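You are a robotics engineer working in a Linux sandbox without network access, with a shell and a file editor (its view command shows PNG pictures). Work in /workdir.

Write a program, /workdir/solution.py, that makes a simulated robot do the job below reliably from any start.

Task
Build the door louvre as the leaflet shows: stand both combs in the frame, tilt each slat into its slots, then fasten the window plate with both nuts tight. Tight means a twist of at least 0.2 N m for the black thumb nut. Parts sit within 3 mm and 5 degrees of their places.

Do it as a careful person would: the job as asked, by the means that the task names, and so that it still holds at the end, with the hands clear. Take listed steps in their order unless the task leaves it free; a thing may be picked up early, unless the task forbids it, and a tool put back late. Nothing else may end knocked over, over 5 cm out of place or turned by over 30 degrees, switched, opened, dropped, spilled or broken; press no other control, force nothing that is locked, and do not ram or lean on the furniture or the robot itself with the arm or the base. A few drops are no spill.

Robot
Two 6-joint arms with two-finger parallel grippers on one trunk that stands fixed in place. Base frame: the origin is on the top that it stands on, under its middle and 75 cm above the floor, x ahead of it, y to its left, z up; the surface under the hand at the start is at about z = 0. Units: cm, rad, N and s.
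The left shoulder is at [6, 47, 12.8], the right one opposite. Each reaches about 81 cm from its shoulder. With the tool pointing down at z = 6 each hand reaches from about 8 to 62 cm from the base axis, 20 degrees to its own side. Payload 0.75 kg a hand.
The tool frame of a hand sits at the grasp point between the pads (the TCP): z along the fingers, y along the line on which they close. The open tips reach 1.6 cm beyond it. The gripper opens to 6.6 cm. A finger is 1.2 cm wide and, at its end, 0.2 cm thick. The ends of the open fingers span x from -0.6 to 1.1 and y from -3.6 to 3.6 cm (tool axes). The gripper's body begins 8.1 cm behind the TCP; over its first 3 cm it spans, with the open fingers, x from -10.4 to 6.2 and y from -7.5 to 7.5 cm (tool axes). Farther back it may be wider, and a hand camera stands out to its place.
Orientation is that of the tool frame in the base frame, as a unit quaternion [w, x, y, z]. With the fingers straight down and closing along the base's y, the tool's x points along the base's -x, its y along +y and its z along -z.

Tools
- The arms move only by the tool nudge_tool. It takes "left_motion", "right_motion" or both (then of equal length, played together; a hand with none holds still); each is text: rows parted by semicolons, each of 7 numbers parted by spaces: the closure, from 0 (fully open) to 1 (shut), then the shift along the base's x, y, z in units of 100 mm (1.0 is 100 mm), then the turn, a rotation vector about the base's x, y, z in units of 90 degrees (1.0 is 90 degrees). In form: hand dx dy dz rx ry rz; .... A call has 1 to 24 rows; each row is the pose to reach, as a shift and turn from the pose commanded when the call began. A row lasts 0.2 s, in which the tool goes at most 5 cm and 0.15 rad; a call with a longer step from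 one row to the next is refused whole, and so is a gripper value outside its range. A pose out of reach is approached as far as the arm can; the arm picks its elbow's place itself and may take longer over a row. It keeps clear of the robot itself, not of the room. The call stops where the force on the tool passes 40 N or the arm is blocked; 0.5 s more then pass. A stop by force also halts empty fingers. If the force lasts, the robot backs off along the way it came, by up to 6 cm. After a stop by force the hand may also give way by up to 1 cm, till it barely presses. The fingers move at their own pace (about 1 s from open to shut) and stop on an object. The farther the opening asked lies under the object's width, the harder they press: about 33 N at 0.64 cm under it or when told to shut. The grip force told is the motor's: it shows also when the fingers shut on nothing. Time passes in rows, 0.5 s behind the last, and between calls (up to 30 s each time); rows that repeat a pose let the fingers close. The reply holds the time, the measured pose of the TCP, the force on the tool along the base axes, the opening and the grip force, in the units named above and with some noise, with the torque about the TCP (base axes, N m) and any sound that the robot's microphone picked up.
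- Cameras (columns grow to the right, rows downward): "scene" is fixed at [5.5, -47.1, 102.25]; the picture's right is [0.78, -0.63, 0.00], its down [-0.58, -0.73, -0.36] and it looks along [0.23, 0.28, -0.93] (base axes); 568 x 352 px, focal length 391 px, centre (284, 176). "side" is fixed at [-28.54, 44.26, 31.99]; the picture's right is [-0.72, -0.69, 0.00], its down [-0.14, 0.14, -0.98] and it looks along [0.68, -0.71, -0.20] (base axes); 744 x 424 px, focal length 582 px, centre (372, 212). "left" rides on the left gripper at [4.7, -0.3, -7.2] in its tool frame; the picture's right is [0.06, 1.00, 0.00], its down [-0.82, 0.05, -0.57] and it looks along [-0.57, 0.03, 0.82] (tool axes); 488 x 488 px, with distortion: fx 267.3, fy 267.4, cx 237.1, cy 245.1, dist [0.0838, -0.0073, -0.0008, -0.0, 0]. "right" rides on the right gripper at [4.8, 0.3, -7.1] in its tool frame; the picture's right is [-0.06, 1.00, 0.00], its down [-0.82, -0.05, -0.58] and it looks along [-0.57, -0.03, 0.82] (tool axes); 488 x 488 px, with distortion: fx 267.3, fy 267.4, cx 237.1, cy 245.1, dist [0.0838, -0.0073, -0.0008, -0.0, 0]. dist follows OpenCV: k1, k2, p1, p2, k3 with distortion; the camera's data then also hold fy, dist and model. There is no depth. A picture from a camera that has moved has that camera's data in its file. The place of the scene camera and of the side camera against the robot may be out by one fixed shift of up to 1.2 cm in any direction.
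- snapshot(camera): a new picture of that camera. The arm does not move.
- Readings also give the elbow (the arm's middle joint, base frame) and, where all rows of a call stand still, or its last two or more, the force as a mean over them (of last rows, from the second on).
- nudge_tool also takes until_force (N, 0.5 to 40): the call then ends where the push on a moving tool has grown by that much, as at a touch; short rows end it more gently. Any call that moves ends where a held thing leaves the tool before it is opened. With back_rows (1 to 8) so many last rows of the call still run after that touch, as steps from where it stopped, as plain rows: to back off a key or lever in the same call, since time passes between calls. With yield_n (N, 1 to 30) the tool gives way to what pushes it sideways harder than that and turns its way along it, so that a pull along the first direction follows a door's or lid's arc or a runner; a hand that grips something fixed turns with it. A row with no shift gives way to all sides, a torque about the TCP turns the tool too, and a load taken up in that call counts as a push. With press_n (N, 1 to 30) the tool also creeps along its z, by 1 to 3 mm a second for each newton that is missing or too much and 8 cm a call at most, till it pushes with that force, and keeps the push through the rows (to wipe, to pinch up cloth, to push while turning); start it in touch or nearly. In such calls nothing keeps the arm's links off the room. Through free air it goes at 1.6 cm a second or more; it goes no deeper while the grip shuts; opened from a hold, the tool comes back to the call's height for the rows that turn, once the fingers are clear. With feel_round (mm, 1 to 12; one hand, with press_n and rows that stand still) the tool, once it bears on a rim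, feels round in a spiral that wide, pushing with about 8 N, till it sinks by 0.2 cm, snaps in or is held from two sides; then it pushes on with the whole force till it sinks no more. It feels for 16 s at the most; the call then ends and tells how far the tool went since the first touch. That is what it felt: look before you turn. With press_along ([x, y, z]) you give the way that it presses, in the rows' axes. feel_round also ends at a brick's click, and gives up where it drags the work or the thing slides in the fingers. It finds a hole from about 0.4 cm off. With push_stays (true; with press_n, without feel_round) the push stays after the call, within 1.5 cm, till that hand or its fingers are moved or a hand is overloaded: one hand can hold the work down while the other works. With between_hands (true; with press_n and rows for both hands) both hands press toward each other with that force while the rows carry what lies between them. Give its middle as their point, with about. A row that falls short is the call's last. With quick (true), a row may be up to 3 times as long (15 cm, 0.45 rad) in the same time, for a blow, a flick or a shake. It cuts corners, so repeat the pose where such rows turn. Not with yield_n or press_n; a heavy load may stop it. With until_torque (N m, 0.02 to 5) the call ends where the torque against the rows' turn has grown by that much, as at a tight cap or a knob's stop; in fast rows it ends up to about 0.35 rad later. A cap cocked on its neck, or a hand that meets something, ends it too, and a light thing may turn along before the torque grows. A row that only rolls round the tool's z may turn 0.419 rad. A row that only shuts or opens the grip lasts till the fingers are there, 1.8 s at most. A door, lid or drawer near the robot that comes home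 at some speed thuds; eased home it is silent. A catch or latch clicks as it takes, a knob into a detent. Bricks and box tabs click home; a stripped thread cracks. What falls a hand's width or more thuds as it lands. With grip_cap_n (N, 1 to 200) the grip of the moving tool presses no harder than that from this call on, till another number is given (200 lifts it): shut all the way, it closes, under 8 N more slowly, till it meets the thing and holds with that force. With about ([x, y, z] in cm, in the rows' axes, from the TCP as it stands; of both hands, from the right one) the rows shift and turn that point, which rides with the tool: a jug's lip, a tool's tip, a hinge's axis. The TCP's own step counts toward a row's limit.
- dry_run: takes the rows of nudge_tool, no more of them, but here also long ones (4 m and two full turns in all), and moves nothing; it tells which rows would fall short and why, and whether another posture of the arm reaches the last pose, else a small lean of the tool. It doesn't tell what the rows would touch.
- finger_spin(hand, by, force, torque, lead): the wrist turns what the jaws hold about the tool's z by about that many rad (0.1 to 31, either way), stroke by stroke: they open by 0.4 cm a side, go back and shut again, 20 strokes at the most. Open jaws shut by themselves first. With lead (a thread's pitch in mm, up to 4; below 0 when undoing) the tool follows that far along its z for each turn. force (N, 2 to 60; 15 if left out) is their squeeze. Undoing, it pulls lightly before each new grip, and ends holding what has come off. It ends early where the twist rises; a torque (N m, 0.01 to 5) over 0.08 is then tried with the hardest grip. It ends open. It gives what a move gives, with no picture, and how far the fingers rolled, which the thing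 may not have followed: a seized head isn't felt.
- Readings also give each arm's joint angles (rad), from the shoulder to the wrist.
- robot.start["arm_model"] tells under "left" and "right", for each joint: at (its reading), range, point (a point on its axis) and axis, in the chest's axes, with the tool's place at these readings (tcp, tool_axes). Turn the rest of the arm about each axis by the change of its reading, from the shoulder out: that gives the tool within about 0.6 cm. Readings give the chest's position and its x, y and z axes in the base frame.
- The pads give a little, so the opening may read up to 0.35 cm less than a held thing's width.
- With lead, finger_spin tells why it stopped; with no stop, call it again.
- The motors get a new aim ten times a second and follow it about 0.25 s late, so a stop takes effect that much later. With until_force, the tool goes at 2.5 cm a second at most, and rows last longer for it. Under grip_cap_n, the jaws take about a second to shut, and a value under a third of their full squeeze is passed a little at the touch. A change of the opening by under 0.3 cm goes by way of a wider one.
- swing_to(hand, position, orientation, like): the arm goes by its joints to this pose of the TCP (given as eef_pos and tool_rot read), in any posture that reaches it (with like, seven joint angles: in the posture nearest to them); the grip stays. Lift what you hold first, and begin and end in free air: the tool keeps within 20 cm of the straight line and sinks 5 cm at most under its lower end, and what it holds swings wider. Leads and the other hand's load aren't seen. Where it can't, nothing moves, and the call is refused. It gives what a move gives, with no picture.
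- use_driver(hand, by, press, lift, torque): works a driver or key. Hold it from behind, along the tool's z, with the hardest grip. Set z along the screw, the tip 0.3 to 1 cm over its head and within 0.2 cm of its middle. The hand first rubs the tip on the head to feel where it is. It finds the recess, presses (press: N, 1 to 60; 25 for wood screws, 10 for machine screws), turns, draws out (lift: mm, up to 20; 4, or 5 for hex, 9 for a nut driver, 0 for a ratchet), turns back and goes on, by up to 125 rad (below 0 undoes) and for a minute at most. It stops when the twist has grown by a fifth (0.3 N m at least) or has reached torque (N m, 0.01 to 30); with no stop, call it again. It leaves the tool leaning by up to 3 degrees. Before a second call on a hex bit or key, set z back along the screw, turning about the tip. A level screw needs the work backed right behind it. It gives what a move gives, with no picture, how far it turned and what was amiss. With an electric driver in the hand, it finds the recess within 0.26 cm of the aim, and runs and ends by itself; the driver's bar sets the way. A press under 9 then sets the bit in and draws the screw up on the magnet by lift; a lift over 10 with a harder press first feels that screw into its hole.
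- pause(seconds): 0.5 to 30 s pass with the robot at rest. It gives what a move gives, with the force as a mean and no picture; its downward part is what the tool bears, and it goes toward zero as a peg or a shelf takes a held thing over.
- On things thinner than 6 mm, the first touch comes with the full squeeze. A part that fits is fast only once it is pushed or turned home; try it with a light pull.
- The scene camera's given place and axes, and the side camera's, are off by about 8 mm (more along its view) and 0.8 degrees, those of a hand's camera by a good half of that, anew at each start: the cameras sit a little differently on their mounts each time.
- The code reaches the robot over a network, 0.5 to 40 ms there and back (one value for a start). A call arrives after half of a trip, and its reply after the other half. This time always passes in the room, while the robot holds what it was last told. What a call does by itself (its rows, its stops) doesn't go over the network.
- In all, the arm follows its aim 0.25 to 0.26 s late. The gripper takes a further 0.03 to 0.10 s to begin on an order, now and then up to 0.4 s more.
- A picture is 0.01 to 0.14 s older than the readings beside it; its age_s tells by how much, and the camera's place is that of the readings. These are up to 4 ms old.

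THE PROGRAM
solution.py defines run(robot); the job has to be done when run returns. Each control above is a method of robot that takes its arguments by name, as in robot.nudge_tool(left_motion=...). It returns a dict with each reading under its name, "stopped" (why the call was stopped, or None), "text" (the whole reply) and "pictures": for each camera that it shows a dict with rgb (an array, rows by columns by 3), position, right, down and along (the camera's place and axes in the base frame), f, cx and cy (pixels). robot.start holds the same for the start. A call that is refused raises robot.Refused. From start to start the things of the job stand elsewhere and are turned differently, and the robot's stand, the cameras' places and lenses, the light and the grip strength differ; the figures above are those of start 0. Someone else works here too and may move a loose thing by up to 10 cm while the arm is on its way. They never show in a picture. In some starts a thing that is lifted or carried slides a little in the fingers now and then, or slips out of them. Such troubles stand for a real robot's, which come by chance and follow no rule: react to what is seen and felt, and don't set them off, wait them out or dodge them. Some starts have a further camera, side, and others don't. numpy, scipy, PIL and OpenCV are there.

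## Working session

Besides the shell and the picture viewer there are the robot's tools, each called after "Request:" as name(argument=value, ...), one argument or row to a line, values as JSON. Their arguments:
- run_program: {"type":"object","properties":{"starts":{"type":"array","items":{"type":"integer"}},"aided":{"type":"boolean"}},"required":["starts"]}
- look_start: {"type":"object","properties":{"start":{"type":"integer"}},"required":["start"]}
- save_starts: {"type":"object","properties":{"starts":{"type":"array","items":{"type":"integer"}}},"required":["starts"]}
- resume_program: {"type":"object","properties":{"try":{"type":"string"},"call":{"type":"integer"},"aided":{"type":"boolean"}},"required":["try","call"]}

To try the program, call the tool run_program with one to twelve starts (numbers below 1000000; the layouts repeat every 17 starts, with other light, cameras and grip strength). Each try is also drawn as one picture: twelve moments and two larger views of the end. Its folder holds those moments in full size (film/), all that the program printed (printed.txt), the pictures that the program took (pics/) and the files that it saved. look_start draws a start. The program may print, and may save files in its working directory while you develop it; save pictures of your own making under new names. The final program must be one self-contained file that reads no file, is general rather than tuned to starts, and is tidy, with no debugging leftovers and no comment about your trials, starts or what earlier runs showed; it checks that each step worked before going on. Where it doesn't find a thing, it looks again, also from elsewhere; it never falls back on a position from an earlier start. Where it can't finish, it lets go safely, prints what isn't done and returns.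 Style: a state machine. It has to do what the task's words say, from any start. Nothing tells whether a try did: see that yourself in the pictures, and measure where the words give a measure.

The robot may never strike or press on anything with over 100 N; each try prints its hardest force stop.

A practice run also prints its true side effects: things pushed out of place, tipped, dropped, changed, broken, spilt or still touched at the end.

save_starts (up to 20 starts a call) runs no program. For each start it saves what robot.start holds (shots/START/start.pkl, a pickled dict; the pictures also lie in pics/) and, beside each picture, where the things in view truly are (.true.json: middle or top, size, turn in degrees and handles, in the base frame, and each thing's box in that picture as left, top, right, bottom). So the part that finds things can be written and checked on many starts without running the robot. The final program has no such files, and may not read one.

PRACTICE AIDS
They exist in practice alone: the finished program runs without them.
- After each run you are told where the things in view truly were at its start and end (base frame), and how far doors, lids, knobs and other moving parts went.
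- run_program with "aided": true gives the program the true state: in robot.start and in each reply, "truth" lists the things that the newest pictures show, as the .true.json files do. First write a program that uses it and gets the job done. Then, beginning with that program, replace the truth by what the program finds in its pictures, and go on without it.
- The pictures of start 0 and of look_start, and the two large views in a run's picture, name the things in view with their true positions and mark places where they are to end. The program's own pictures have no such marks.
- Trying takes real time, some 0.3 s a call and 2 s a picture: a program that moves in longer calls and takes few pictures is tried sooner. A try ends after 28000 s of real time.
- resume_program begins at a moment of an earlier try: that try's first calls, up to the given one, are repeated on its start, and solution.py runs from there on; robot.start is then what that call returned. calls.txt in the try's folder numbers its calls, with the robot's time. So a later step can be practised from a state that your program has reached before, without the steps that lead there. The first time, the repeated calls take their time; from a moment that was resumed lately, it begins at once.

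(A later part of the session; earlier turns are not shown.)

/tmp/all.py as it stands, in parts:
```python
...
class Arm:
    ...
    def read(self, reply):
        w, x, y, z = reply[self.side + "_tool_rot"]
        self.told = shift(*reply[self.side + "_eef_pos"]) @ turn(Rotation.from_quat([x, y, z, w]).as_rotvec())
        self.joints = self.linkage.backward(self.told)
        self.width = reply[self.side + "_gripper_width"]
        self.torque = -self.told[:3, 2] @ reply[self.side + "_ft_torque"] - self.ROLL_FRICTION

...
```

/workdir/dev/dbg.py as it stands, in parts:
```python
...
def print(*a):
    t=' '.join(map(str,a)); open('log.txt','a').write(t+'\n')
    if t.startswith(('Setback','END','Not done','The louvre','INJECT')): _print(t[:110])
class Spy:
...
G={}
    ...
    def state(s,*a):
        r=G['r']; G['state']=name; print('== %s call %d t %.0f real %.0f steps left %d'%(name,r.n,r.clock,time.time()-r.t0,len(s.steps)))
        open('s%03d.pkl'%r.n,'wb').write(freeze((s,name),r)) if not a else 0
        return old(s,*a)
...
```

```bash
cd /workdir; ls; ls dev | head -80; wc -l src/*.py; ls runs | tail -20
```

```text
dev
overview.txt
pics
runs
shots
solution.py
src
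start0
v
ba.py
base0.py
build.py
c1.py
c2.py
c3.py
c4.py
c5.py
c6.py
c7.py
cam0.py
dbg.py
dm.py
e1.py
e2.py
e3.py
e4.py
e5.py
e6.py
e7.py
ed.py
f1.py
f2.py
f3.py
f4.py
f5.py
fake.py
g1.py
g2.py
g3.py
g4.py
g5.py
inj.py
kin0.py
lib.py
m1.py
m2.py
m3.py
m4.py
mont.py
n1.py
n2.py
n3.py
n4.py
n5.py
n6.py
n7.py
n8.py
p1.py
par.sh
q1.py
q10.py
q11.py
q12.py
q13.py
q14.py
q15.py
q16.py
q17.py
q18.py
q19.py
q2.py
q20.py
q21.py
q22.py
q23.py
q24.py
q25.py
q26.py
q27.py
q3.py
q4.py
q5.py
q6.py
q7.py
q8.py
q9.py
r1.py
r2.py
s1.py
   123 src/00_head.py
   102 src/10_shapes.py
   181 src/12_kit.py
   214 src/20_vision.py
   422 src/30_arm.py
   151 src/40_bench.py
   286 src/45_search.py
    80 src/50_grips.py
   724 src/60_job.py
  2283 total
022_start71
022_start72
022_start73
022_start74
022_start75
022_start76
022_start77
023_start76
024_start75
025_start74
026_start71
027_start77
028_start78
028_start79
028_start80
028_start81
028_start82
028_start83
028_start84
028_start85
```

```bash
cd /workdir; cat dev/dbg.py; cat dev/inj.py; cat dev/build.py
```

```text
import pickle,time,io,base64,traceback,zlib
np.set_printoptions(linewidth=200,suppress=True,precision=2)
D=np.array([1,1,1,57.3,57.3,57.3])
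_print=print
def print(*a):
    t=' '.join(map(str,a)); open('log.txt','a').write(t+'\n')
    if t.startswith(('Setback','END','Not done','The louvre','INJECT')): _print(t[:110])
class Spy:
    def __init__(s,robot,n=0): s.r=robot; s.n=n; s.start=robot.start; s.Refused=robot.Refused; s.truth=robot.start.get('truth'); s.clock=0; s.t0=time.time(); s.last=robot.start
    def __getattr__(s,name):
        def call(**kw):
            s.n+=1
            try: r=getattr(s.r,name)(**kw)
            except s.Refused as e: print('  REFUSED',s.n,name,str(e)[:300]); raise
            if r.get('truth'): s.truth=r['truth']
            s.clock=r.get('clock',s.clock); s.last=r
            extra=[l for l in r.get('text','').split('\n') if l and not l.startswith(('clock','left_','right_','chest','left j','right j','stops so')) ]
            if name!='snapshot' and (extra or r.get('stopped')) and 'torque grew' not in str(r.get('stopped')): print('  SAYS',s.n,name,' | '.join(extra)[:600],'| stopped=',str(r.get('stopped'))[:80])
            return r
        return call
def draw(v,bodies,screens=(),sc=2,text=None):
    im=cv2.resize(np.clip(v.rgb[:,:,::-1],0,255).astype(np.uint8),None,fx=sc,fy=sc,interpolation=cv2.INTER_CUBIC)
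    rows=v.outline(bodies,screens) if bodies else []
    if len(rows):
        px,n,_=v.linearise(rows,np.eye(4)); off=v.edge_offsets(px,n,2)
        for p,o,r in zip(px,off,rows):
            c=(0,255,0) if abs(o)<.5+r[6] else (0,0,255)
            cv2.circle(im,tuple(np.round(((p+.5)*sc-.5)*8).astype(int)),7,c,-1,cv2.LINE_AA,3)
    if v.rgb.shape[0]==v.rgb.shape[1]: im=np.ascontiguousarray(im[::-1,::-1])
    if text: cv2.putText(im,text,(5,40),0,.7,(0,255,255),2)
    return im
SHAPES=dict(COMB=COMB,SLAT=SLAT,PLATE=PLATE,NUT=NUT,FRAME=FRAME,BOARD=BOARD)
CLASSES={c.__name__:c for c in list(globals().values()) if isinstance(c,type) and c.__module__==__name__}
def freeze(obj,robot):
    class P(pickle.Pickler):
        def persistent_id(s,o):
            if o is robot: return 'robot'
            if isinstance(o,Clues): return 'robot'
            if isinstance(o,type) and CLASSES.get(o.__name__) is o: return 'c:'+o.__name__
            if isinstance(o,Shape): return [k for k,v in SHAPES.items() if v is o][0]
    f=io.BytesIO(); P(f,2).dump(obj); return f.getvalue()
def thaw(data,robot):
    class U(pickle.Unpickler):
        def persistent_load(s,k): return robot if k=='robot' else CLASSES[k[2:]] if k[:2]=='c:' else SHAPES[k]
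    return U(io.BytesIO(data)).load()
G={}
def wrap(cls,name):
    def deco(f):
        old=getattr(cls,name); setattr(cls,name,lambda s,*a,**k:f(old,s,*a,**k))
    return deco
@wrap(Arm,'read')
def _(old,s,r): old(s,r); s.force=np.array(r[s.side+'_force']); s.squeeze=r[s.side+'_grasp_force']
@wrap(View,'fit')
def _(old,s,bodies,pivot,*a,**k):
    f=old(s,bodies,pivot,*a,**k); f.six=untwist(inv(pivot)@f.pose); s.kit=f; return f
def st(tag,a,goal):
    r=G['r']; print('%4d %5.1f %-5s %s'%(r.n,r.clock,tag,a.side[0]),gap(goal@shift(*TIP),a.pose@shift(*TIP))*D,'F',a.force,'w',a.width)
@wrap(Body,'move')
def _(old,s,*paths):
    try: old(s,*paths)
    finally:
        for p in paths: st('move',p.arm,p.end)
@wrap(Body,'push')
def _(old,s,p,**k): r=old(s,p,**k); st('push',p.arm,p.end); return r
@wrap(Body,'grip')
def _(old,s,a,o): g=a.pose; old(s,a,o); st('grip',a,g)
@wrap(Bench,'look')
def _(old,s,a,view=None):
    v=old(s,a,view); f=v.kit; v.n=G['r'].n; print('%4d       look  %s %.2f %d'%(v.n,a.side[0],f.share,f.matched.sum()),f.six*D)
    open('v%03d%s.pkl'%(v.n,a.side[0]),'wb').write(freeze(dict(bench=s,camera=v.camera),G['r'])); return v
@wrap(Bench,'measure')
def _(old,s,v,part,cov,*a,**k):
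    f=old(s,v,part,cov,*a,**k)
    if not G.get('quiet'):
        print('           meas    %.2f %d'%(f.share,f.matched.sum()),f.six*D)
        B=s.bodies(v,s.known(part))+[(part.shape,inv(v.camera)@f.pose)]
        cv2.imwrite('d%03d.jpg'%G['r'].n,draw(v,B,sc=1.5,text='%d %s'%(G['r'].n,G.get('state',''))))
    return f
def traced(name,old):
    def state(s,*a):
        r=G['r']; G['state']=name; print('== %s call %d t %.0f real %.0f steps left %d'%(name,r.n,r.clock,time.time()-r.t0,len(s.steps)))
        open('s%03d.pkl'%r.n,'wb').write(freeze((s,name),r)) if not a else 0
        return old(s,*a)
    state.__name__=name; return state
import re as _re
for _n in STATES: setattr(Job,_n,traced(_n,getattr(Job,_n)))
def begin(robot):
    if RESUME:
        r=G['r']=Spy(robot); o=[(n,*thaw(zlib.decompress(base64.b64decode(d)),r)) for n,d in RESUME]
        r.n,job,name=min(o,key=lambda o:sum(np.linalg.norm(a.told[:3,3]-robot.start[a.side+'_eef_pos']) for a in o[1].body.arms))
        job.clues=[]; job.fumbles=[]; job.steps=job.steps[:1]; return job,getattr(job,name)
    r=G['r']=Spy(robot); job=Job(r); return job,job.locate
def desc(K,P): return '%s y%d p%d r%d'%(np.round(carry(K,P[:3,3]),1),np.degrees(np.arctan2(P[1,0],P[0,0]))%180,np.degrees(np.arcsin(min(1,abs(P[2,0])))),np.degrees(np.arcsin(min(1,abs(P[2,1])))))
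def truth_near(s,P):
    K=shift(36.2,-24.5)@inv(s.bench.board.pose); c=carry(K,P[:3,3])
    T=[t for t in G['r'].truth or [] if NAMES[s.part.shape].split()[-1] in t['name'] and ('comb' in t['name'])==(s.part.shape is COMB)]
    t=min(T,key=lambda t:np.linalg.norm(t['centre']-c),default=None)
    return t and '%s %s y%s t%s'%(t['name'],t['centre'],t['yaw'],t['tilt'])
@wrap(Job,'sightings')
def _(old,s,v):
    q=G.get('quiet'); G['quiet']=1; t=time.time(); r=old(s,v); G['quiet']=q; K=shift(36.2,-24.5)@inv(s.bench.board.pose)
    print('           find   ',len(s.clues),'%.0fs'%(time.time()-t),['%.2f %s'%(m,desc(K,P)) for m,P in r[:3]],'TRUE',truth_near(s,r[0][1]) if r else '')
    cv2.imwrite('d%03d.jpg'%G['r'].n,draw(v,[(s.part.shape,inv(v.camera)@P) for _,P in r[:1]],sc=1.5,text='%d find'%G['r'].n)); return r
@wrap(Job,'squeeze')
def _(old,s,arm,width,pose):
    K=shift(36.2,-24.5)@inv(s.bench.board.pose)
    if G['state']=='pick': print('           grasp  ',arm.side,width,desc(K,s.part.pose),'tip',carry(K@pose,TIP),'z',pose[:3,2])
    old(s,arm,width,pose)
@wrap(Bench,'follow_frame')
def _(old,s,v):
    a=s.frame.pose; old(s,v); print('           frame          ',gap(a,s.frame.pose)*D,'tot',gap(s.board.pose@FRAME_REST,s.frame.pose)*D); return v
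@wrap(Body,'roll')
def _(old,s,a,*k,**o):
    g=a.pose@shift(z=1); r=old(s,a,*k,**o); R=G['r']
    print('%4d %5.1f roll '%(R.n,R.clock),(a.pose@shift(z=1))[:3,3]-g[:3,3],'q6 %.3f'%a.joints[5],'F',a.force,'T %.2f'%a.torque,R.last['right_ft_torque'],'w',a.width,a.squeeze,r); return r
@wrap(Job,'check')
def _(old,s):
    try: return old(s)
    finally:
        T=[t for t in G['r'].truth or [] if NAMES[s.part.shape].split()[-1] in t['name'] and ('comb' in t['name'])==(s.part.shape is COMB)]
        c=carry(shift(36.2,-24.5)@FRAME_REST,s.steps[0][1][:3,3]); t=min(T,key=lambda t:np.linalg.norm(t['centre']-c),default=None)
        if t: print('   TRUTH',t['name'],t['centre']-c,t['yaw'],t['tilt'],'  seen',None if s.part.pose is None else gap(s.seat,s.part.pose)*D)
Job.check.__name__='check'
def run(robot):
    job,state=begin(robot); job.run(state); print('END',G['r'].n,G['r'].clock,time.time()-G['r'].t0)
P_DROP={COMB:.5,SLAT:.5,PLATE:.8,NUT:.7}
def rng(): return G.setdefault('rng',np.random.default_rng(int(abs(G['r'].start['left_eef_pos'][0])*100+abs(G['r'].start['right_eef_pos'][1])*1e4)))
@wrap(Job,'squeeze')
def _(old,s,arm,width,pose):
    old(s,arm,width,pose)
    key=len(s.steps); first=G['state']=='pick'
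    G['drop']=None
    if key not in G.setdefault('dropped',set()) and G['state'] in('pick','hand_over') and rng().random()<(P_DROP[s.part.shape] if first else .02):
        G['drop']=dict(arm=arm,key=key,skip=1 if first else 0,part=rng().uniform(.02,.9)**1.5,name=NAMES[s.part.shape],state=G['state'])
@wrap(Job,'picks')
def _(old,s):
    if G.pop('force',0): print('INJECT shove'); return []
    return old(s)
@wrap(Body,'play')
def _(old,s,*paths,**o):
    d=G.get('drop'); mine=[p for p in paths if d and p.arm is d['arm'] and len(p)]
    if not mine or not d['arm'].load or (d['state']=='hand_over' and G['state'] not in('stand','slot')): return old(s,*paths,**o)
    if d['skip']: d['skip']-=1; return old(s,*paths,**o)
    G['drop']=None; G['dropped'].add(d['key']); p=mine[0]; arm=p.arm; k=int(len(p)*d['part']); w=min(arm.width+1.2,6.6)
    for q in paths: del q[k+2:]
    p[k:]=[(j,w) for j,_ in p[k:]]
    old(s,*paths,**o); s.grip(arm,w); s.grip(arm,0)
    K=shift(36.2,-24.5)@inv(G['job'].bench.board.pose); G['force']=rng().random()<.12
    print('INJECT',d['name'],arm.side,d['state'],'at',np.round(carry(K,arm.load.pose[:3,3]),1),'w',arm.width)
    for q in paths: q.arm.lose_command()
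    return None
_begin=begin
def begin(robot):
    job,state=_begin(robot); G['job']=job; return job,state
import glob,sys,re,base64,zlib
s=''.join(open(f).read() for f in sorted(glob.glob('/workdir/src/*.py')))
args=sys.argv[1:]; res=[]
for a in list(args):
    if ':' in a:
        t,n=a.split(':'); args.remove(a)
        res.append((int(n),base64.b64encode(zlib.compress(open(glob.glob('/workdir/runs/%s*/s%03d.pkl'%(t,int(n)))[0],'rb').read())).decode()))
if args:
    states=[m for m in re.findall(r'\n    def (\w+)\(self(?:, trouble)?\)',s[s.index('class Job'):]) if re.search(r'self\.%s\b(?!\()'%m,s) and m not in ('seat','blade','picks','shoves') or m in ('recover','locate')]
    s+='\n\nSTATES=%r\nRESUME=%r\n'%(states,res)
for f in args: s+='\n\n'+open('/workdir/dev/'+f).read()
open('/workdir/solution.py','w').write(s); compile(s,'s','exec'); print(len(s.splitlines()),'lines')
```

```bash
cd /workdir; cat src/60_job.py | sed -n 1,380p
```

```text
# ---------------------------------------------------------------------------------------------
# The job
# ---------------------------------------------------------------------------------------------

class Job:
    """The state machine. Each state does one thing, checks it and returns the next state.

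    locate > survey > choose > [search > [shove]] > pick > ... > check > done > choose ... > finish
        comb, slat: [show] > [relay] > hand_over > gauge > stand or slot > slide_home
        plate:      lay
        nut:        [set_down > pick] > thread > check > run_down > check > tighten
    A state that fails raises Trouble, which leads to recover, and in the end to give_up.
    """

    PATIENCE = 10
    TIGHT, AMPLE = 0.225, 0.33

    def __init__(self, robot):
        self.robot, self.body = robot, Body(robot)
        self.left, self.right = self.body.arms
        self.bench = Bench(robot, self.body)
        self.steps = ([(COMB, seat) for seat in COMB_SEATS] + [(SLAT, seat) for seat in SLAT_SEATS]
                      + [(PLATE, PLATE_SEAT)] + [(NUT, seat) for seat in NUT_SEATS])
        self.part, self.lost_at = None, None
        self.start_afresh()

    def start_afresh(self):
        """Mistakes are places where the part was not, fumbles places where the fingers missed it."""
        self.mistakes, self.fumbles, self.clues = [], [], []
        self.setbacks, self.rounds, self.down, self.twist = 0, 0, False, 0

    def run(self, state):
        while state and self.setbacks < self.PATIENCE + 3:
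            try:
                state = state()
            except Exception as trouble:
                print("Setback in %s: %s" % (state.__name__, trouble))
                self.setbacks += 1
                remedy = getattr(trouble, "remedy", None) or self.recover
                state = remedy if self.setbacks < self.PATIENCE else self.give_up
        left = [NAMES[shape] for shape, _ in self.steps]
        print("Not done: " + ", ".join("%d x %s" % (left.count(name), name) for name in dict.fromkeys(left))
              if left else "The louvre is built and both nuts are tight.")

    # What the states share -----------------------------------------------------------------

    @property
    def seat(self):
        return self.bench.frame.pose @ self.steps[0][1]

    @property
    def blade(self):
        return BLADES[self.part.shape]

    @staticmethod
    def best(options, lack):
        """The cheapest of (cost, ...) options."""
        option = min(options, key=lambda option: option[0], default=None)
        if option is None:
            raise Trouble(lack)
        return option[1:]

    def swing(self, path, pose):
        return path.swing(pose, self.bench.terrain())

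    def swing_both(self, left, right):
        self.body.move(self.swing(self.left.path(), left), self.swing(self.right.path(), right))

    def aside(self, arm, y):
        """The path that takes an arm clear of work at this y."""
        y = max(20, y + 26) if arm is self.left else min(-30, y - 26)
        return self.swing(arm.path().fingers(arm.OPEN), shift(27, y, 18) @ DOWN)

    def go(self, arm, pose):
        """Takes one arm to the pose and the other out of its way."""
        path = arm.path() if arm.load else arm.path().fingers(arm.OPEN)
        self.body.move(self.swing(path, pose), self.aside(self.body.other(arm), pose[1, 3]))

    def close_on(self, arm, width):
        self.body.grip(arm, 0)
        if not self.holds(arm, width):
            raise Trouble("the fingers did not close on the part")

    def squeeze(self, arm, width, pose):
        """Takes the part with the tool at about this pose; the closing fingers draw it to their middle."""
        aside, self.clues = (inv(pose) @ self.part.pose)[1, 3], []
        self.close_on(arm, width)
        self.part.give_to(arm)
        self.part.grip[1, 3], self.lost_at = aside, None

    @staticmethod
    def holds(arm, width):
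        return max(width - 0.45, 0.03) < arm.width < width + 0.2

    def sight(self, view, cov, share=0.7, points=20):
        """Measures how the part sits in the fingers."""
        if not self.bench.update(view, self.part, cov, share, points):
            raise Trouble("the part does not show in the fingers")

    def flip_for(self, nominal):
        """The flip of the held part in which its grip is most like the nominal one."""
        return max(FLIPS[self.part.shape], key=lambda flip: np.trace((self.part.grip @ flip @ nominal)[:3, :3]))

    def lose(self, how):
        """Forgets where the part is, so that it will be searched for from where it surely was last."""
        self.part.give_to(None)
        self.lost_at, self.part.pose = self.part.pose[:3, 3] if self.lost_at is None else self.lost_at, None
        return Trouble(how)

    # States: finding things ----------------------------------------------------------------

    def locate(self):
        """Finds the kitting board; if need be with the hands out of the way, or from the side."""
        pictures = self.robot.start["pictures"]
        view = View(pictures["scene"])
        if self.setbacks:
            self.swing_both(shift(30, 50, 26) @ DOWN, shift(30, -72, 26) @ DOWN)
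            view = self.bench.picture("side" if "side" in pictures and self.setbacks % 3 == 0 else "scene")
        board = find_board(view)
        if board is None:
            raise Trouble("the kitting board does not show")
        self.bench.lay_out(board)
        return self.survey

    def survey(self):
        """Calibrates both arms on a round of looks at the board."""
        bench, arms = self.bench, self.body.arms
        mounted, looks = dict.fromkeys(arms, False), dict.fromkeys(arms, 0)
        self.body.take(self.robot.pause(seconds=0.5))
        for arm in arms:
            arm.calibration = Calibration(arm.linkage, arm.calibration.nominal_mount)
            arm.lose_command()
        for poses in (None, (shift(-6, 32, 12), shift(0, -2, 14) @ rx(-30)),
                      (shift(-9, 25, 14) @ rx(-45), shift(-2, -6, 14) @ rx(35)),
                      (shift(-6, 36, 14) @ rz(-40), shift(0, 0, 14) @ rz(-90))):
            if poses:
                self.swing_both(*(bench.board.pose @ pose @ DOWN for pose in poses))
            for arm in arms:
                view = bench.picture(arm.side)
                mounted[arm] = mounted[arm] or bench.learn_mount(arm, view)
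                looks[arm] += bench.look(arm, view).calibrated
        if min(looks.values()) < 2:
            raise Trouble("the hand cameras do not show the kit where the fixed camera does")
        self.setbacks = 0
        return self.choose

    def choose(self):
        """Takes up the leaflet's next step, with the nearest part that suits it."""
        if not self.steps:
            return self.finish
        loose = [part for part in self.bench.parts if part.shape is self.steps[0][0] and part.seat is None]
        self.part = min(loose, key=lambda part: np.inf if part.pose is None else distance(part.pose, self.seat))
        self.lost_at = carry(self.bench.board.pose, (-15, 8, 0)) if self.part.pose is None else None
        return self.search if self.part.pose is None else self.pick

    def viewpoints(self, spot, eyes):
        """The ways to look down on a spot, as (cost, arm, pose); at a hunch, away from these eyes and facing it."""
        terrain, hand, turned = self.bench.terrain(), hand_points(Arm.OPEN), 15 * ((self.setbacks + 1) % 3 - 1)
        for arm, yaw, lean, tilt in itertools.product(self.body.arms, (0, -35, 35), range(-45, 16, 15), (0, -25, 25)):
            pose = shift(*spot[:2], 2) @ rz(yaw + turned) @ rx(tilt) @ ry(lean) @ DOWN @ shift(z=-13 if eyes else -16)
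            cloud, margin, eye = carry(pose, hand), arm.margin(pose), pose @ arm.calibration.mount()
            cost = (arm is self.left) + abs(yaw) / 50 + abs(lean) / 40 + abs(tilt) / 40 - 4 * min(margin, 0.3)
            if eyes:
                facing = abs(unit((inv(self.part.pose) @ eye)[:3, 3])[2])
                cost -= 0.2 * min(12, *(distance(eye, other) for other in eyes)) + 4 * min(facing, 0.5)
            if margin > 0.05 and terrain.clearance(cloud) > 2 and not crowding(cloud):
                yield cost, arm, pose

    def sightings(self, view):
        """Where the part may be, as (merit, pose), but for places that have twice proved wrong."""
        part, bench = self.part, self.bench
        barred = [a for a in self.mistakes if sum(distance(a, b) < 1.5 for b in self.mistakes) > 1]
        if part.shape is NUT:
            return [(merit, pose) for merit, pose in NutFinder(bench, view, part).find()
                    if all(distance(pose, other) > 1.5 for other in barred)]
        self.clues = self.clues[-4:] + [Clues(bench, view, part)]
        return SheetFinder(bench, part, self.clues, barred).find()

    def find(self, view):
        """Moves the part to where it shows, best where it was, and tells how clearly; notes the other nut too."""
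        part, found = self.part, self.sightings(view)

        def near(pose):
            return part.pose is not None and distance(pose, part.pose) < 2.5

        if part.pose is not None and not any(near(pose) and merit > LIKELY for merit, pose in found):
            fit = self.bench.measure(view, part, spread(0.25, 3), tries=120)
            found += [(LIKELY, fit.pose)] if fit.good(0.77, 25) else []
        if not found:
            return 0
        merit, part.pose = max(found, key=lambda sighting: sighting[0] + 0.3 * near(sighting[1]))
        part.on_rest = False
        for other in self.bench.parts:
            if other.shape is part.shape is NUT and other.pose is None:
                other.pose = next((pose for _, pose in found if distance(pose, part.pose) > 2.2), None)
        return merit

    def look_round(self, spot):
        """Looks at a spot, and at a hunch from further sides; tells whether the part has shown."""
        eyes, self.clues = [], []
        for need in (SURE, SURE, SURE, LIKELY):
            options = list(self.viewpoints(spot, eyes))
            if not options:
                break
            arm, pose = self.best(options, "")
            self.go(arm, pose)
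            merit = self.find(self.bench.look(arm))
            if merit >= need:
                return True
            if not merit:
                break
            spot, eyes = self.part.pose[:3, 3], eyes + [arm.camera]
        if self.part.pose is not None:
            self.mistakes.append(self.part.pose)
            self.lose("")
        return False

    def search(self):
        """Looks for the part where it was last, then farther and farther from there."""
        spots = carry(self.bench.board.pose, list(itertools.product((-19, -4, 11), range(-44, 45, 22), (0,))))
        for spot in [self.lost_at, *sorted(spots, key=lambda spot: np.linalg.norm(spot - self.lost_at))]:
            if self.look_round(spot):
                return self.pick
        self.mistakes, self.setbacks = [], self.setbacks + 1
        raise Trouble("the %s is nowhere to be seen" % NAMES[self.part.shape])

    # States: taking a part and putting it down ---------------------------------------------

    def picks(self):
        """The ways to take the part as it lies, as (cost, arm, pose, width); the fingertips may press on the ground."""
        shape, terrain = self.part.shape, self.bench.terrain(self.part, spare=0.2)
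        for arm in self.body.arms:
            for cost, grip, width, (least_room, shallowest, deepest) in pick_grips(shape, arm.side):
                pose, hand = self.part.pose @ grip, hand_points(width + 1.2)
                room = terrain.clearance(carry(pose, hand) - 0.12 * (TIP[2] - hand[:, 2:]) * EZ)
                if pose[2, 2] > -0.5 or room < least_room:
                    continue
                if shape is not NUT and width == WIDTHS[shape]:
                    tips, corner = carry(pose, fingertips(width + 1.2)), abs(grip[2, 0]) * (room < 0.4)
                    hold = bite(grip, width, room, tips[:, 2] - terrain.under(tips).min())
                    if hold < 0.4 or corner > 0.3:
                        continue
                    cost += 2 * (1 - hold) + 8 * corner
                depth = room + 0.1 - max(least_room, 0)
                pose = pose @ shift(z=np.clip(depth, shallowest, deepest))
                margin = arm.margin(pose, pose @ shift(z=-6), shift(z=2) @ pose @ shift(z=-4))
                cost += 1.5 * max(crowding(carry(pose @ shift(z=-back), hand)) for back in (0, 6))
                cost += 4 * max(-room, 0) - min(depth, deepest) - 4 * min(margin, 0.2) - 0.05 * margin
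                if margin > 0:
                    yield cost + 0.05 * pose[0, 0], arm, pose, width

    def pick(self):
        """Looks at the part from close by and, once it lies as expected, takes it."""
        part, bench = self.part, self.bench
        for _ in range(4):
            if part.shape is NUT and np.linalg.norm(gap(part.pose, self.seat)[:2]) < 0.6:
                return self.check
            options = list(self.picks())
            if not options or sum(distance(part.pose, fumble) < 0.5 for fumble in self.fumbles) > 1:
                raise Trouble("no hand can take the part as it lies", self.shove)
            arm, pose, width = self.best(options, "")
            self.go(arm, pose @ shift(z=-6))
            before, view = part.pose, bench.look(arm)
            resting = part.on_rest and bench.update(view, part, spread((0.3, 0.3, 0.03), (0.3, 0.3, 3)), 0.8)
            if not resting and self.find(view) < LIKELY:
                self.mistakes.append(before)
                part.pose = before
                raise self.lose("the part is not where it was")
            if part.shape is NUT:
                part.pose = part.pose @ turn(EZ * rotvec(inv(part.pose) @ before)[2])
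            elif part.shape is not COMB:
                part.pose = max((part.pose @ flip for flip in HALF_TURNS),
                                key=lambda pose: np.trace((inv(before) @ pose)[:3, :3]))
            if difference(before, part.pose, 7) < 1:
                break
        pose, pinching = part.pose @ inv(before) @ pose, width < WIDTHS[part.shape]
        path = arm.path().fingers(width + 1.3).wait(3 * pinching).line(pose @ shift(z=-2.5))
        if part.shape is NUT:
            self.body.approach(path, pose, pose[:3, 2], 0.15)
        else:
            self.body.push(path.line(pose, 1.0))
        self.fumbles.append(part.pose)
        self.squeeze(arm, width, pose)
        self.fumbles.pop()
        self.body.move(arm.path().by(2 * (-pose[:3, 2] if pinching else EZ), 1.0).back(4, 2.0))
        return self.carry_on

    def shoves(self):
        """The ways for shut fingers to push the part to free, level ground, as (cost, arm, first pose, last pose)."""
        part, bench, hand = self.part, self.bench, hand_points(0)
        bare, terrain, roomy = (bench.terrain(part, spare=spare) for spare in (0, 0.2, 1.0))
        points, middle = carry(part.pose, part.shape.table[:, :3]), part.pose[:3, 3]
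        core, own = middle + (points - middle) * (0.85, 0.85, 1), np.arctan2(*part.pose[1::-1, 0]) / DEG
        for heading, length in itertools.product(own + np.arange(0, 360, 15), (3, 5, 7)):
            way, (ahead, aside, _) = rz(heading)[:3, 0], carry(rz(-heading), points - middle).T
            rear = ahead[np.abs(aside) < 0.5].min()
            top = points[(np.abs(aside) < 0.5) & (ahead < rear + 0.5), 2].max()
            track = middle + np.linspace(rear - 1.3, rear + length, 12)[:, None] * way
            track[:, 2] = max(top - 0.6, terrain.under(track).max() - 0.3)
            floor = np.maximum(core[:, 2], bare.under(core))
            barrier = np.maximum(bare.under(core + np.linspace(0, length * way, 12)[:, None]).max(0) - floor, 0)
            ground, near = bare.under(points + length * way), roomy.under(points + length * way)
            cost = 10 * barrier.mean() + 2 * (near - ground).mean() + ground.std() + 0.3 * abs(way @ part.pose[:3, 1])
            cost += 0.03 * length + 0.3 * outlying(carry(inv(bench.board.pose), middle + length * way))
            for arm, yaw, lean in itertools.product(self.body.arms, (0, -60, 60), (0, -25)):
                poses = [shift(*point) @ rz(yaw) @ ry(lean) @ DOWN @ shift(*-TIP) for point in track]
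                clouds = np.array([carry(pose, hand) for pose in poses])
                if track[0, 2] < top - 0.3 and terrain.clearance(clouds).min() > -0.6 and not crowding(clouds).any():
                    margin = arm.margin(poses[0], poses[-1])
                    if margin > 0.05:
                        yield cost - min(margin, 0.3) + abs(yaw) / 600 - lean / 100, arm, poses[0], poses[-1]

    def shove(self):
        """Pushes a part that cannot be taken as it lies to a better place."""
        options, self.fumbles = list(self.shoves()), []
        self.mistakes.append(self.part.pose)
        if options:
            arm, first, last = self.best(options, "")
            self.go(arm, shift(z=5) @ first)
            self.body.grip(arm, 0)
            self.body.push(arm.path().line(first, 0.7).line(last, 0.5), until_force=20)
            self.body.push(arm.path().by(5 * EZ))
            self.lost_at = self.part.pose[:3, 3] + gap(first, last)[:3]
        self.lose("")
        return self.search

    def carry_on(self):
        """Goes on according to which hand holds the part, and how."""
        part, arm = self.part, self.part.holder
        if part.shape is NUT:
            return self.thread if arm is self.right and part.grip[2, 2] < -0.75 else self.set_down
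        if part.shape is PLATE:
            return self.lay
        if arm is self.left:
            return self.hand_over
        return self.show if self.holds(arm, self.blade.thickness) else self.relay

    def resting_places(self):
        """The ways to put the held part down on a free, level spot, as (cost, pose of the tool)."""
        part, arm = self.part, self.part.holder
        terrain, points = self.bench.terrain(spare=0.3), carry(part.grip, part.shape.table[:, :3])
        hand, radius = hand_points(arm.width + 1), np.abs(part.shape.table[:, :2]).max() + 1.7
        ring = np.c_[np.vstack([disc(0, 0, radius * size) for size in (0.3, 0.65, 1)]), np.zeros(48)]
        for spot in carry(self.bench.board.pose, list(itertools.product(range(-20, 8, 3), range(-36, 45, 4), (0,)))):
            heights = terrain.under(spot + ring)
            reach = self.right.margin(shift(*spot[:2], 4) @ DOWN)
            if part.shape is NUT and (np.ptp(heights) > 0.1 or reach < 0.2):
                continue
            for yaw, lean in itertools.product(range(-180, 180, 45), range(-40, 51, 10) if part.shape is NUT else (0,)):
                pose = rz(yaw) @ ry(lean) @ DOWN
                pose = shift(*(spot - (pose @ part.grip)[:3, 3])) @ pose
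                pose = shift(z=-terrain.clearance(carry(pose, points))) @ pose
                tilt = np.arccos(np.clip((pose @ part.grip)[2, 2], -1, 1)) * (part.shape is NUT)
                cloud = carry(pose, hand)
                lift = max(0, 0.1 - terrain.clearance(cloud))
                if lift < 0.8 and not crowding(cloud):
                    cost = tilt + lift + 0.3 * np.ptp(heights) + 0.003 * difference(pose, arm.pose, 5)
                    yield cost, shift(z=lift) @ pose

    def put_down(self):
        arm = self.part.holder
        options = sorted(self.resting_places(), key=lambda option: option[0])
        pose = next((pose for _, pose in options if arm.margin(pose, shift(z=5) @ pose) > 0.1), None)
        if pose is None:
            raise Trouble("there is no place to put the part down")
        self.go(arm, shift(z=5) @ pose)
        self.body.push(arm.path().line(shift(z=1) @ pose).line(pose, 0.3))
        self.part.give_to(None)
        self.body.grip(arm, arm.width + 1.0)
        self.body.push(arm.path().back(4))

    def set_down(self):
        """Puts down a part that is held the wrong way, a nut upright and within the right hand's reach."""
        self.put_down()
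        self.lose("")
        self.rounds += 1
        if self.rounds > 3:
            raise Trouble("the part keeps lying the wrong way")
```

```bash
cd /workdir; cat src/60_job.py | sed -n 381,724p
```

```text
        return self.search

    # States: combs and slats ---------------------------------------------------------------

    def stations(self, flip, grips):
        """Where to hold the blade on edge for the hands to have these grips; after a setback, before a new backdrop."""
        terrain, wish = self.bench.terrain(spare=0.5), (0, 12, -12, -24)[self.setbacks % 4]
        for x, y, z, yaw in itertools.product((24, 27, 30), (-15, -12, -9), (13.5, 15.5), (0, -12, 12, -24, 24)):
            pose = shift(x, y, z) @ rz(yaw) @ rx(90)
            tools = [(arm, pose @ grip) for arm, grip in grips]
            margin = min(arm.margin(tool, tool @ shift(z=-6)) for arm, tool in tools)
            room = min(terrain.clearance(carry(tool, hand_points(5))) for _, tool in tools)
            yield (-min(margin, 0.3) - 0.2 * min(room, 1.0) + 0.002 * abs(yaw - wish)
                   + 0.004 * np.linalg.norm(pose[:3, 3] - (27, -12, 13.5)), pose @ inv(flip))

    def meet(self, taker, flip, grip, width, *later):
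        """Holds the blade out to the other hand, which stops short of this grip."""
        part, giver = self.part, self.part.holder
        place, = self.best(self.stations(flip, [(giver, inv(part.grip @ flip)), (taker, grip), *later]), "")
        self.body.move(self.swing(giver.path(), place @ inv(part.grip)),
                       self.swing(taker.path().fingers(width + 1.8), place @ flip @ grip @ shift(z=-6.5)))

    def sight_twice(self, own, other):
        """Measures the held blade in its own hand's picture and in the other hand's, starting with either."""
        part, outcomes = self.part, []
        into = adjoint(inv(part.grip) @ shift(*TIP))
        sliding = into @ spread((0.5, 0.12, 0.4), (5 if self.setbacks else 3, 7, 2)) @ into.T
        for first, second in ((own, other), (other, own)):
            lead = self.bench.measure(first, part, sliding, tries=120)
            follow = self.bench.measure(second, part, lead.cov + spread((0.15, 0.12, 0.22), 0.8), lead.pose, 120)
            outcomes.append((lead, follow) if first is own else (follow, lead))
        mine, theirs = max(outcomes, key=lambda fits: fits[0].share + fits[1].share + 0.1 * (fits is outcomes[0]))
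        if not (theirs.good(0.75) or mine.good(0.55, 20)):
            raise Trouble("the part does not show in the fingers")
        part.pose = theirs.pose if theirs.good(0.75) else mine.pose

    def pass_on(self, taker, flip, grip, width, *later):
        """The other hand takes the held blade with this grip."""
        part, giver = self.part, self.part.holder
        self.meet(taker, flip, grip, width, *later)
        self.sight_twice(self.bench.look(giver), self.bench.look(taker))
        pose = part.pose @ flip @ grip
        self.body.approach(taker.path().line(pose @ shift(z=-3), 2.0), pose, pose[:3, 2], 0.25)
        self.squeeze(taker, width, pose)
        self.body.grip(giver, giver.width + 1.7)
        self.body.move(giver.path().back(2.5, 1.25).fingers(giver.OPEN).back(3 if giver is self.left else 6, 2.0))

    def relay(self):
        """The left hand takes the blade by its edges."""
        flip = self.flip_for(DOWN if self.right.width > 1 else self.blade.pinched)
        self.pass_on(self.left, flip, self.blade.held, WIDTHS[self.part.shape], (self.right, self.blade.pinched))
        return self.hand_over

    def hand_over(self):
        """The right hand pinches the blade."""
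        self.pass_on(self.right, self.flip_for(self.blade.held), self.blade.pinched, self.blade.thickness)
        return self.gauge

    def show(self):
        """Brings the pinched blade before the left camera again."""
        self.meet(self.left, self.flip_for(self.blade.pinched), self.blade.held, self.left.OPEN)
        return self.gauge

    def level_in_pinch(self):
        """Between the pads a blade can only lie in their middle plane."""
        grip = self.part.grip
        normal = EY * np.sign(grip[1, 2])
        self.part.grip = axes(grip[:3, 0] * (1, 0, 1), grip[:3, 1] * (1, 0, 1), normal, grip[:3, 3] * (1, 0, 1))

    def pinch_error(self):
        """How far the fingertips are from their place on the blade, along the blade's axes."""
        nominal = self.blade.pinched
        return gap(nominal @ shift(*TIP), inv(self.part.grip @ self.flip_for(nominal)) @ shift(*TIP))

    def gauge(self):
        """The left camera measures how the blade sits in the pinch."""
        self.sight(self.bench.look(self.left), spread((0.5, 0.5, 0.2), (2, 2, 6)), 0.64)
        self.level_in_pinch()
        along, out, *_, turned = self.pinch_error()
        deepest, shallowest = self.blade.leeway
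        if abs(along) > 0.8 or not deepest < out < shallowest or abs(turned) > 10 * DEG:
            raise Trouble("the part sits askew in the pinch", self.relay)
        return self.stand if self.part.shape is COMB else self.slot

    def tool_for(self, offset):
        """The right tool's pose with the blade at this offset from its seat."""
        if self.part.shape is COMB:
            return self.seat @ offset @ inv(self.part.grip)
        pinched = inv(self.part.grip @ self.flip_for(self.blade.pinched))
        flip = max(HALF_TURNS[:2], key=lambda flip: self.right.margin(self.seat @ flip @ pinched))
        return self.seat @ offset @ flip @ pinched

    def back_out(self, how):
        self.body.push(self.right.path().line(self.tool_for(shift(y=self.blade.entry + 2)), 0.7))
        return Trouble(how)

    def take_aim(self):
        """The right camera sees the frame, and the pinched blade edge on."""
        view = self.bench.follow_frame(self.bench.look(self.right))
        self.bench.update(view, self.part, spread((0.02, 0.02, 0.06), (0.2, 0.4, 0.1)), 0.5, 15)
        return 0.12 * ((self.setbacks + 1) % 3 - 1)

    def stand(self):
        """Starts the comb in its grooves: the left end first and against its back, then the right end."""
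        part, arm, body, bench, entry = self.part, self.right, self.body, self.bench, self.blade.entry
        corner = shift(-COMB_HALF[0], -COMB_HALF[1])

        def tool(along, out, aside, tilt):
            return self.tool_for(shift(along, out, aside) @ corner @ rz(tilt) @ inv(corner))

        def watch():
            seen = bench.update(bench.look(self.left), part, spread((0.2, 0.3, 0.1), (0.5, 0.5, 3)))
            self.level_in_pinch()
            return seen

        lookout = shift(*self.seat[:2, 3] - (7.75, -21), 8.2) @ rz(-45) @ ry(-25) @ DOWN
        body.move(self.swing(arm.path(), tool(0, entry + 4, 0, 0)).line(tool(0.2, entry + 1.3, 0, 2.5)),
                  self.swing(self.left.path().by(6 * EY, 3.0), lookout))
        watch()
        aside = self.take_aim()
        body.approach(arm.path(), tool(0.2, entry + 0.3, aside, 2.5), -EZ, 0.12)
        body.push(arm.path().line(tool(0.2, entry - 0.8, aside, 2.5), 0.3)
                  .line(tool(-0.15, entry - 0.8, aside, 2.5), 0.12).wait()
                  .line(tool(-0.12, entry - 0.85, aside, 1.2), 0.1)
                  .line(tool(-0.1, entry - 0.9, aside, 0), 0.1)
                  .line(tool(0, entry - 1.3, 0, 0), 0.2))
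        seen, off = watch(), untwist(inv(self.seat) @ part.pose)
        if not seen or off[1] > entry - 0.8 or abs(off[5]) > 1.5 * DEG:
            raise self.back_out("the comb caught on the frame")
        return self.slide_home

    def slot(self):
        """Starts the slat in its slots."""
        arm, body, entry, way = self.right, self.body, self.blade.entry, -self.seat[:3, 1]
        body.move(self.swing(arm.path(), self.tool_for(shift(y=entry + 4))).line(self.tool_for(shift(y=entry + 1.3))),
                  self.aside(self.left, self.seat[1, 3] + 15))
        aside = self.take_aim()
        body.approach(arm.path(), self.tool_for(shift(0, entry + 0.3, aside)), way, 0.15)
        if body.push(arm.path().line(self.tool_for(shift(0, entry - 1.6, aside)), 0.4)) @ way < -0.5:
            raise self.back_out("the slat caught on the combs")
        return self.slide_home

    def slide_home(self):
        """Slides the blade down as far as the fingers have room, and lets go."""
        part, arm, body, way = self.part, self.right, self.body, -self.seat[:3, 1]
        room = 0.8 if self.steps[0][1] is SLAT_SEATS[0] else 0.25
        short = -0.15 if part.shape is COMB else room + max(0, -0.15 - self.pinch_error()[1])
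        if body.push(arm.path().line(self.tool_for(shift(y=short)), 0.5), until_force=14) @ way < -0.5:
            raise self.back_out("the part did not slide home")
        part.give_to(None)
        body.grip(arm, self.blade.thickness + 0.55)
        body.push(arm.path().by(-3.5 * way, 1.0).by(-2 * way, 2.0))
        return self.check

    def repinch(self):
        """Pinches a blade that stands short of its seat."""
        arm, blade = self.right, self.blade
        pose = max((self.part.pose @ flip @ blade.pinched for flip in HALF_TURNS[:2]), key=arm.margin)
        self.go(arm, pose @ shift(z=-5))
        self.body.approach(arm.path().fingers(blade.thickness + 0.7).wait(4), pose @ shift(z=-1.3), pose[:3, 2], 0.15)
        self.body.push(arm.path().line(pose, 0.4))
        self.squeeze(arm, blade.thickness, pose)
        self.level_in_pinch()
        return self.slide_home

    # States: the plate and the nuts --------------------------------------------------------

    def settle(self, seated, top, bottom):
        """Lowers the held part over the studs' tops, feeling round; gives how high above its seat it stays."""
        arm = self.right
        self.body.approach(arm.path(), shift(z=top + 0.3) @ seated, -EZ, 0.15)
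        path = arm.path().line(shift(z=top - 0.15) @ seated, 0.25)
        for row in range(22):
            path.to(shift(*(0.04 + 0.012 * row) * rz(45 * row)[:2, 0], top - 0.15 - 0.005 * row) @ seated)
        self.body.push(path)
        self.body.push(arm.path().line(shift(z=bottom) @ seated, 0.25))
        return arm.miss(seated)[2]

    def release(self):
        self.part.give_to(None)
        self.body.grip(self.right, WIDTHS[self.part.shape] + 1.0)
        self.body.push(self.right.path().by(3 * EZ, 1.0))

    def lay(self):
        """Lays the plate over the studs."""
        part, arm = self.part, self.right
        part.grip = part.grip @ self.flip_for(BAR_GRIP)
        for height, cov in ((6, spread((0.5, 0.1, 0.3), (2, 5, 1))), (2.6, spread((0.1, 0.1, 0.15), (1, 1.5, 0.5)))):
            self.go(arm, shift(z=height) @ self.seat @ inv(part.grip))
            self.sight(self.bench.follow_frame(self.bench.look(arm)), cov)
        if self.settle(self.seat @ inv(part.grip), 1.25, 0) > 0.42:
            self.body.push(arm.path().by(3 * EZ, 0.7))
            raise Trouble("the plate did not go over the studs")
        self.release()
        return self.check

    def thread(self):
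        """Puts the nut on its stud, down to where the thread begins, and lets go."""
        part, arm = self.part, self.right
        axis = unit(part.grip[:3, 2] * (1, 0, 1))
        part.grip = axes(np.cross(EY, axis), EY, axis, part.grip[:3, 3] * (1, 0, 1))
        terrain, hand = self.bench.terrain(), hand_points(arm.width)

        def room(seat):
            pose = shift(z=1.5) @ seat @ inv(part.grip)
            return min(arm.margin(pose), 0.25) + min(terrain.clearance(carry(pose, hand)), 0)

        seat = max((shift(*self.seat[:3, 3]) @ rz(yaw) for yaw in sorted(range(-150, 181, 30), key=abs)), key=room)
        self.go(arm, shift(z=3) @ seat @ inv(part.grip))
        view = self.bench.follow_frame(self.bench.look(arm))
        self.sight(view, spread((0.25, 0.1, 0.25), (1.5, 10, 0.01)), 0.48, 15)
        if part.grip[2, 2] > -0.7:
            raise Trouble("the nut sits askew in the fingers", self.set_down)
        seat[:3, 3] = self.seat[:3, 3]
        if self.settle(seat @ inv(part.grip), 1.1, THREADED - 0.45) > THREADED + 0.27:
            self.body.push(arm.path().by(2.5 * EZ, 0.7))
            raise Trouble("the nut did not go over the stud")
        self.release()
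        self.rounds, self.down, self.twist = 0, False, 0
        return self.check

    def straddle(self, height, aside):
        """Brings the open fingers round the stud, their tips this high over the plate and this far off its axis."""
        arm, pose = self.right, shift(*self.seat[:3, 3] - (0, 0, NUT_FOOT - height)) @ DOWN @ shift(-aside, 0, -TIP[2])
        path = self.swing(arm.path().fingers(WIDTHS[NUT] + 1.2), pose @ shift(z=-3))
        self.body.approach(path, pose, -EZ, 0.15)

    def stroke(self, way):
        """Turns the nut as far as the wrist goes; tells whether it resisted."""
        arm, body = self.right, self.body
        body.roll(arm, -2.8 * way)
        self.close_on(arm, WIDTHS[NUT])
        resisted = body.roll(arm, 2.8 * way, until_torque=0.12 if way > 0 else 0.8)
        body.grip(arm, WIDTHS[NUT] + 1.2)
        return resisted

    def run_down(self):
        """Turns the nut stroke by stroke until it resists; one that came tight too high up is eased first."""
        self.straddle(0.9, 0)
        if self.twist > self.TIGHT:
            self.stroke(-1)
        self.twist, self.down = 0, any(self.stroke(1) for _ in range(9))
        self.body.push(self.right.path().by(3.5 * EZ, 1.0))
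        if not self.down:
            raise Trouble("the nut does not run down", self.check)
        return self.check

    def tighten(self):
        """Turns the nut in small steps and measures the twist, until that is ample or the fingers slip."""
        arm, body, twists = self.right, self.body, [0]
        self.straddle(0.4, 0.15)
        self.close_on(arm, WIDTHS[NUT])
        start, angle = arm.pose, arm.linkage.backward(arm.command)[5]
        for step in range(1, 16):
            body.roll(arm, angle + 0.05 * step)
            twists.append(arm.torque)
            self.twist = max(self.twist, np.mean(twists[-2:]))
            if self.twist > self.AMPLE or np.linalg.norm(arm.miss(start)[:2]) > 0.55:
                break
        body.grip(arm, WIDTHS[NUT] + 1.2)
        body.push(arm.path().by(3.5 * EZ, 1.0))
        if self.twist < self.TIGHT:
            self.down = self.twist > 0.1
            raise Trouble("the nut took a twist of only %.2f N m" % self.twist, self.check)
        return self.check

    # States: checking, recovering and ending -----------------------------------------------

    def check(self):
        """Looks whether the part is in its seat, or on the way there; if need be from a second side."""
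        part, arm, bench, shape = self.part, self.right, self.bench, self.part.shape
        for back, aside in ((5, 4 * (shape is SLAT)), (8, 9)):
            self.go(arm, shift(*self.seat[:2, 3] - (back, aside), 16) @ DOWN)
            view = bench.follow_frame(bench.look(arm))
            fits = [bench.measure(view, part, cov, self.seat @ offset) for offset, cov in near_seat(shape)]
            fit = max(fits, key=lambda fit: (fit.share + 0.05 * (fit is fits[0])) * (fit.matched.sum() >= 25))
            if fit.good(0.65, 25):
                break
        else:
            part.pose = self.seat
            raise self.lose("the part is not in its seat")
        part.pose, off = fit.pose, untwist(inv(self.seat) @ fit.pose)
        if shape is NUT:
            if self.twist < self.TIGHT:
                return self.tighten if self.down else self.run_down
            home = off[2] < 0.2
        else:
            home = np.linalg.norm(off[:3]) < 0.25 and np.linalg.norm(off[3:]) < 3 * DEG
        if not home:
            remedy = {NUT: self.run_down, PLATE: self.pick}.get(shape, self.repinch)
            raise Trouble("the part is short of its seat", remedy)
        return self.done

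    def done(self):
        self.part.pose = self.seat
        self.part.seat = self.steps.pop(0)[1]
        self.start_afresh()
        return self.choose

    def free_hands(self):
        """Notes whether the part is still held, and draws back the hands that do not hold it."""
        part = self.part
        if part and part.holder and part.holder.width <= 0.03:
            part.give_to(None)
        for arm in self.body.arms:
            if not arm.load and arm.width < arm.OPEN - 0.3:
                self.body.grip(arm, arm.width + 0.7 if arm.opening < 0.1 else arm.width)
                self.body.push(arm.path().back(5))

    def recover(self):
        """Takes stock after a setback and picks the state to go on with."""
        part, was_held = self.part, self.part and self.part.holder
        self.free_hands()
        if part is None:
            return self.locate
        if part.holder:
            widths = (WIDTHS[part.shape], self.blade.thickness) if part.shape in BLADES else (WIDTHS[part.shape],)
            sound = any(self.holds(part.holder, width) for width in widths) and self.setbacks % 5
            return self.carry_on if sound else self.set_down
        if part.pose is None:
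            return self.search
        if distance(part.pose, self.seat) < 4:
            return self.check
        if was_held or self.setbacks > 1:
            self.lose("")
            return self.search
        part.on_rest = False
        return self.pick

    def give_up(self):
        """Puts down what is held."""
        self.free_hands()
        if self.part and self.part.holder:
            self.put_down()
        return self.finish

    def finish(self):
        """Takes both hands clear of the work."""
        self.body.move(self.aside(self.left, 0), self.aside(self.right, -24))


def run(robot):
    job = Job(robot)
    job.run(job.locate)
```

```bash
cd /workdir/dev; python3 - <<'E'
s=open('dbg.py').read()
s=s.replace("""        return old(s,*a)
    state.__name__""","""        try: return old(s,*a)
        except (Trouble,G['r'].Refused): raise
        except Exception: print('Setback PYERR',traceback.format_exc()); raise
    state.__name__""")
open('dbg.py','w').write(s)
E
python3 build.py dbg.py inj.py; cp -r ../src /tmp/src_029b
```

```text
2447 lines
```

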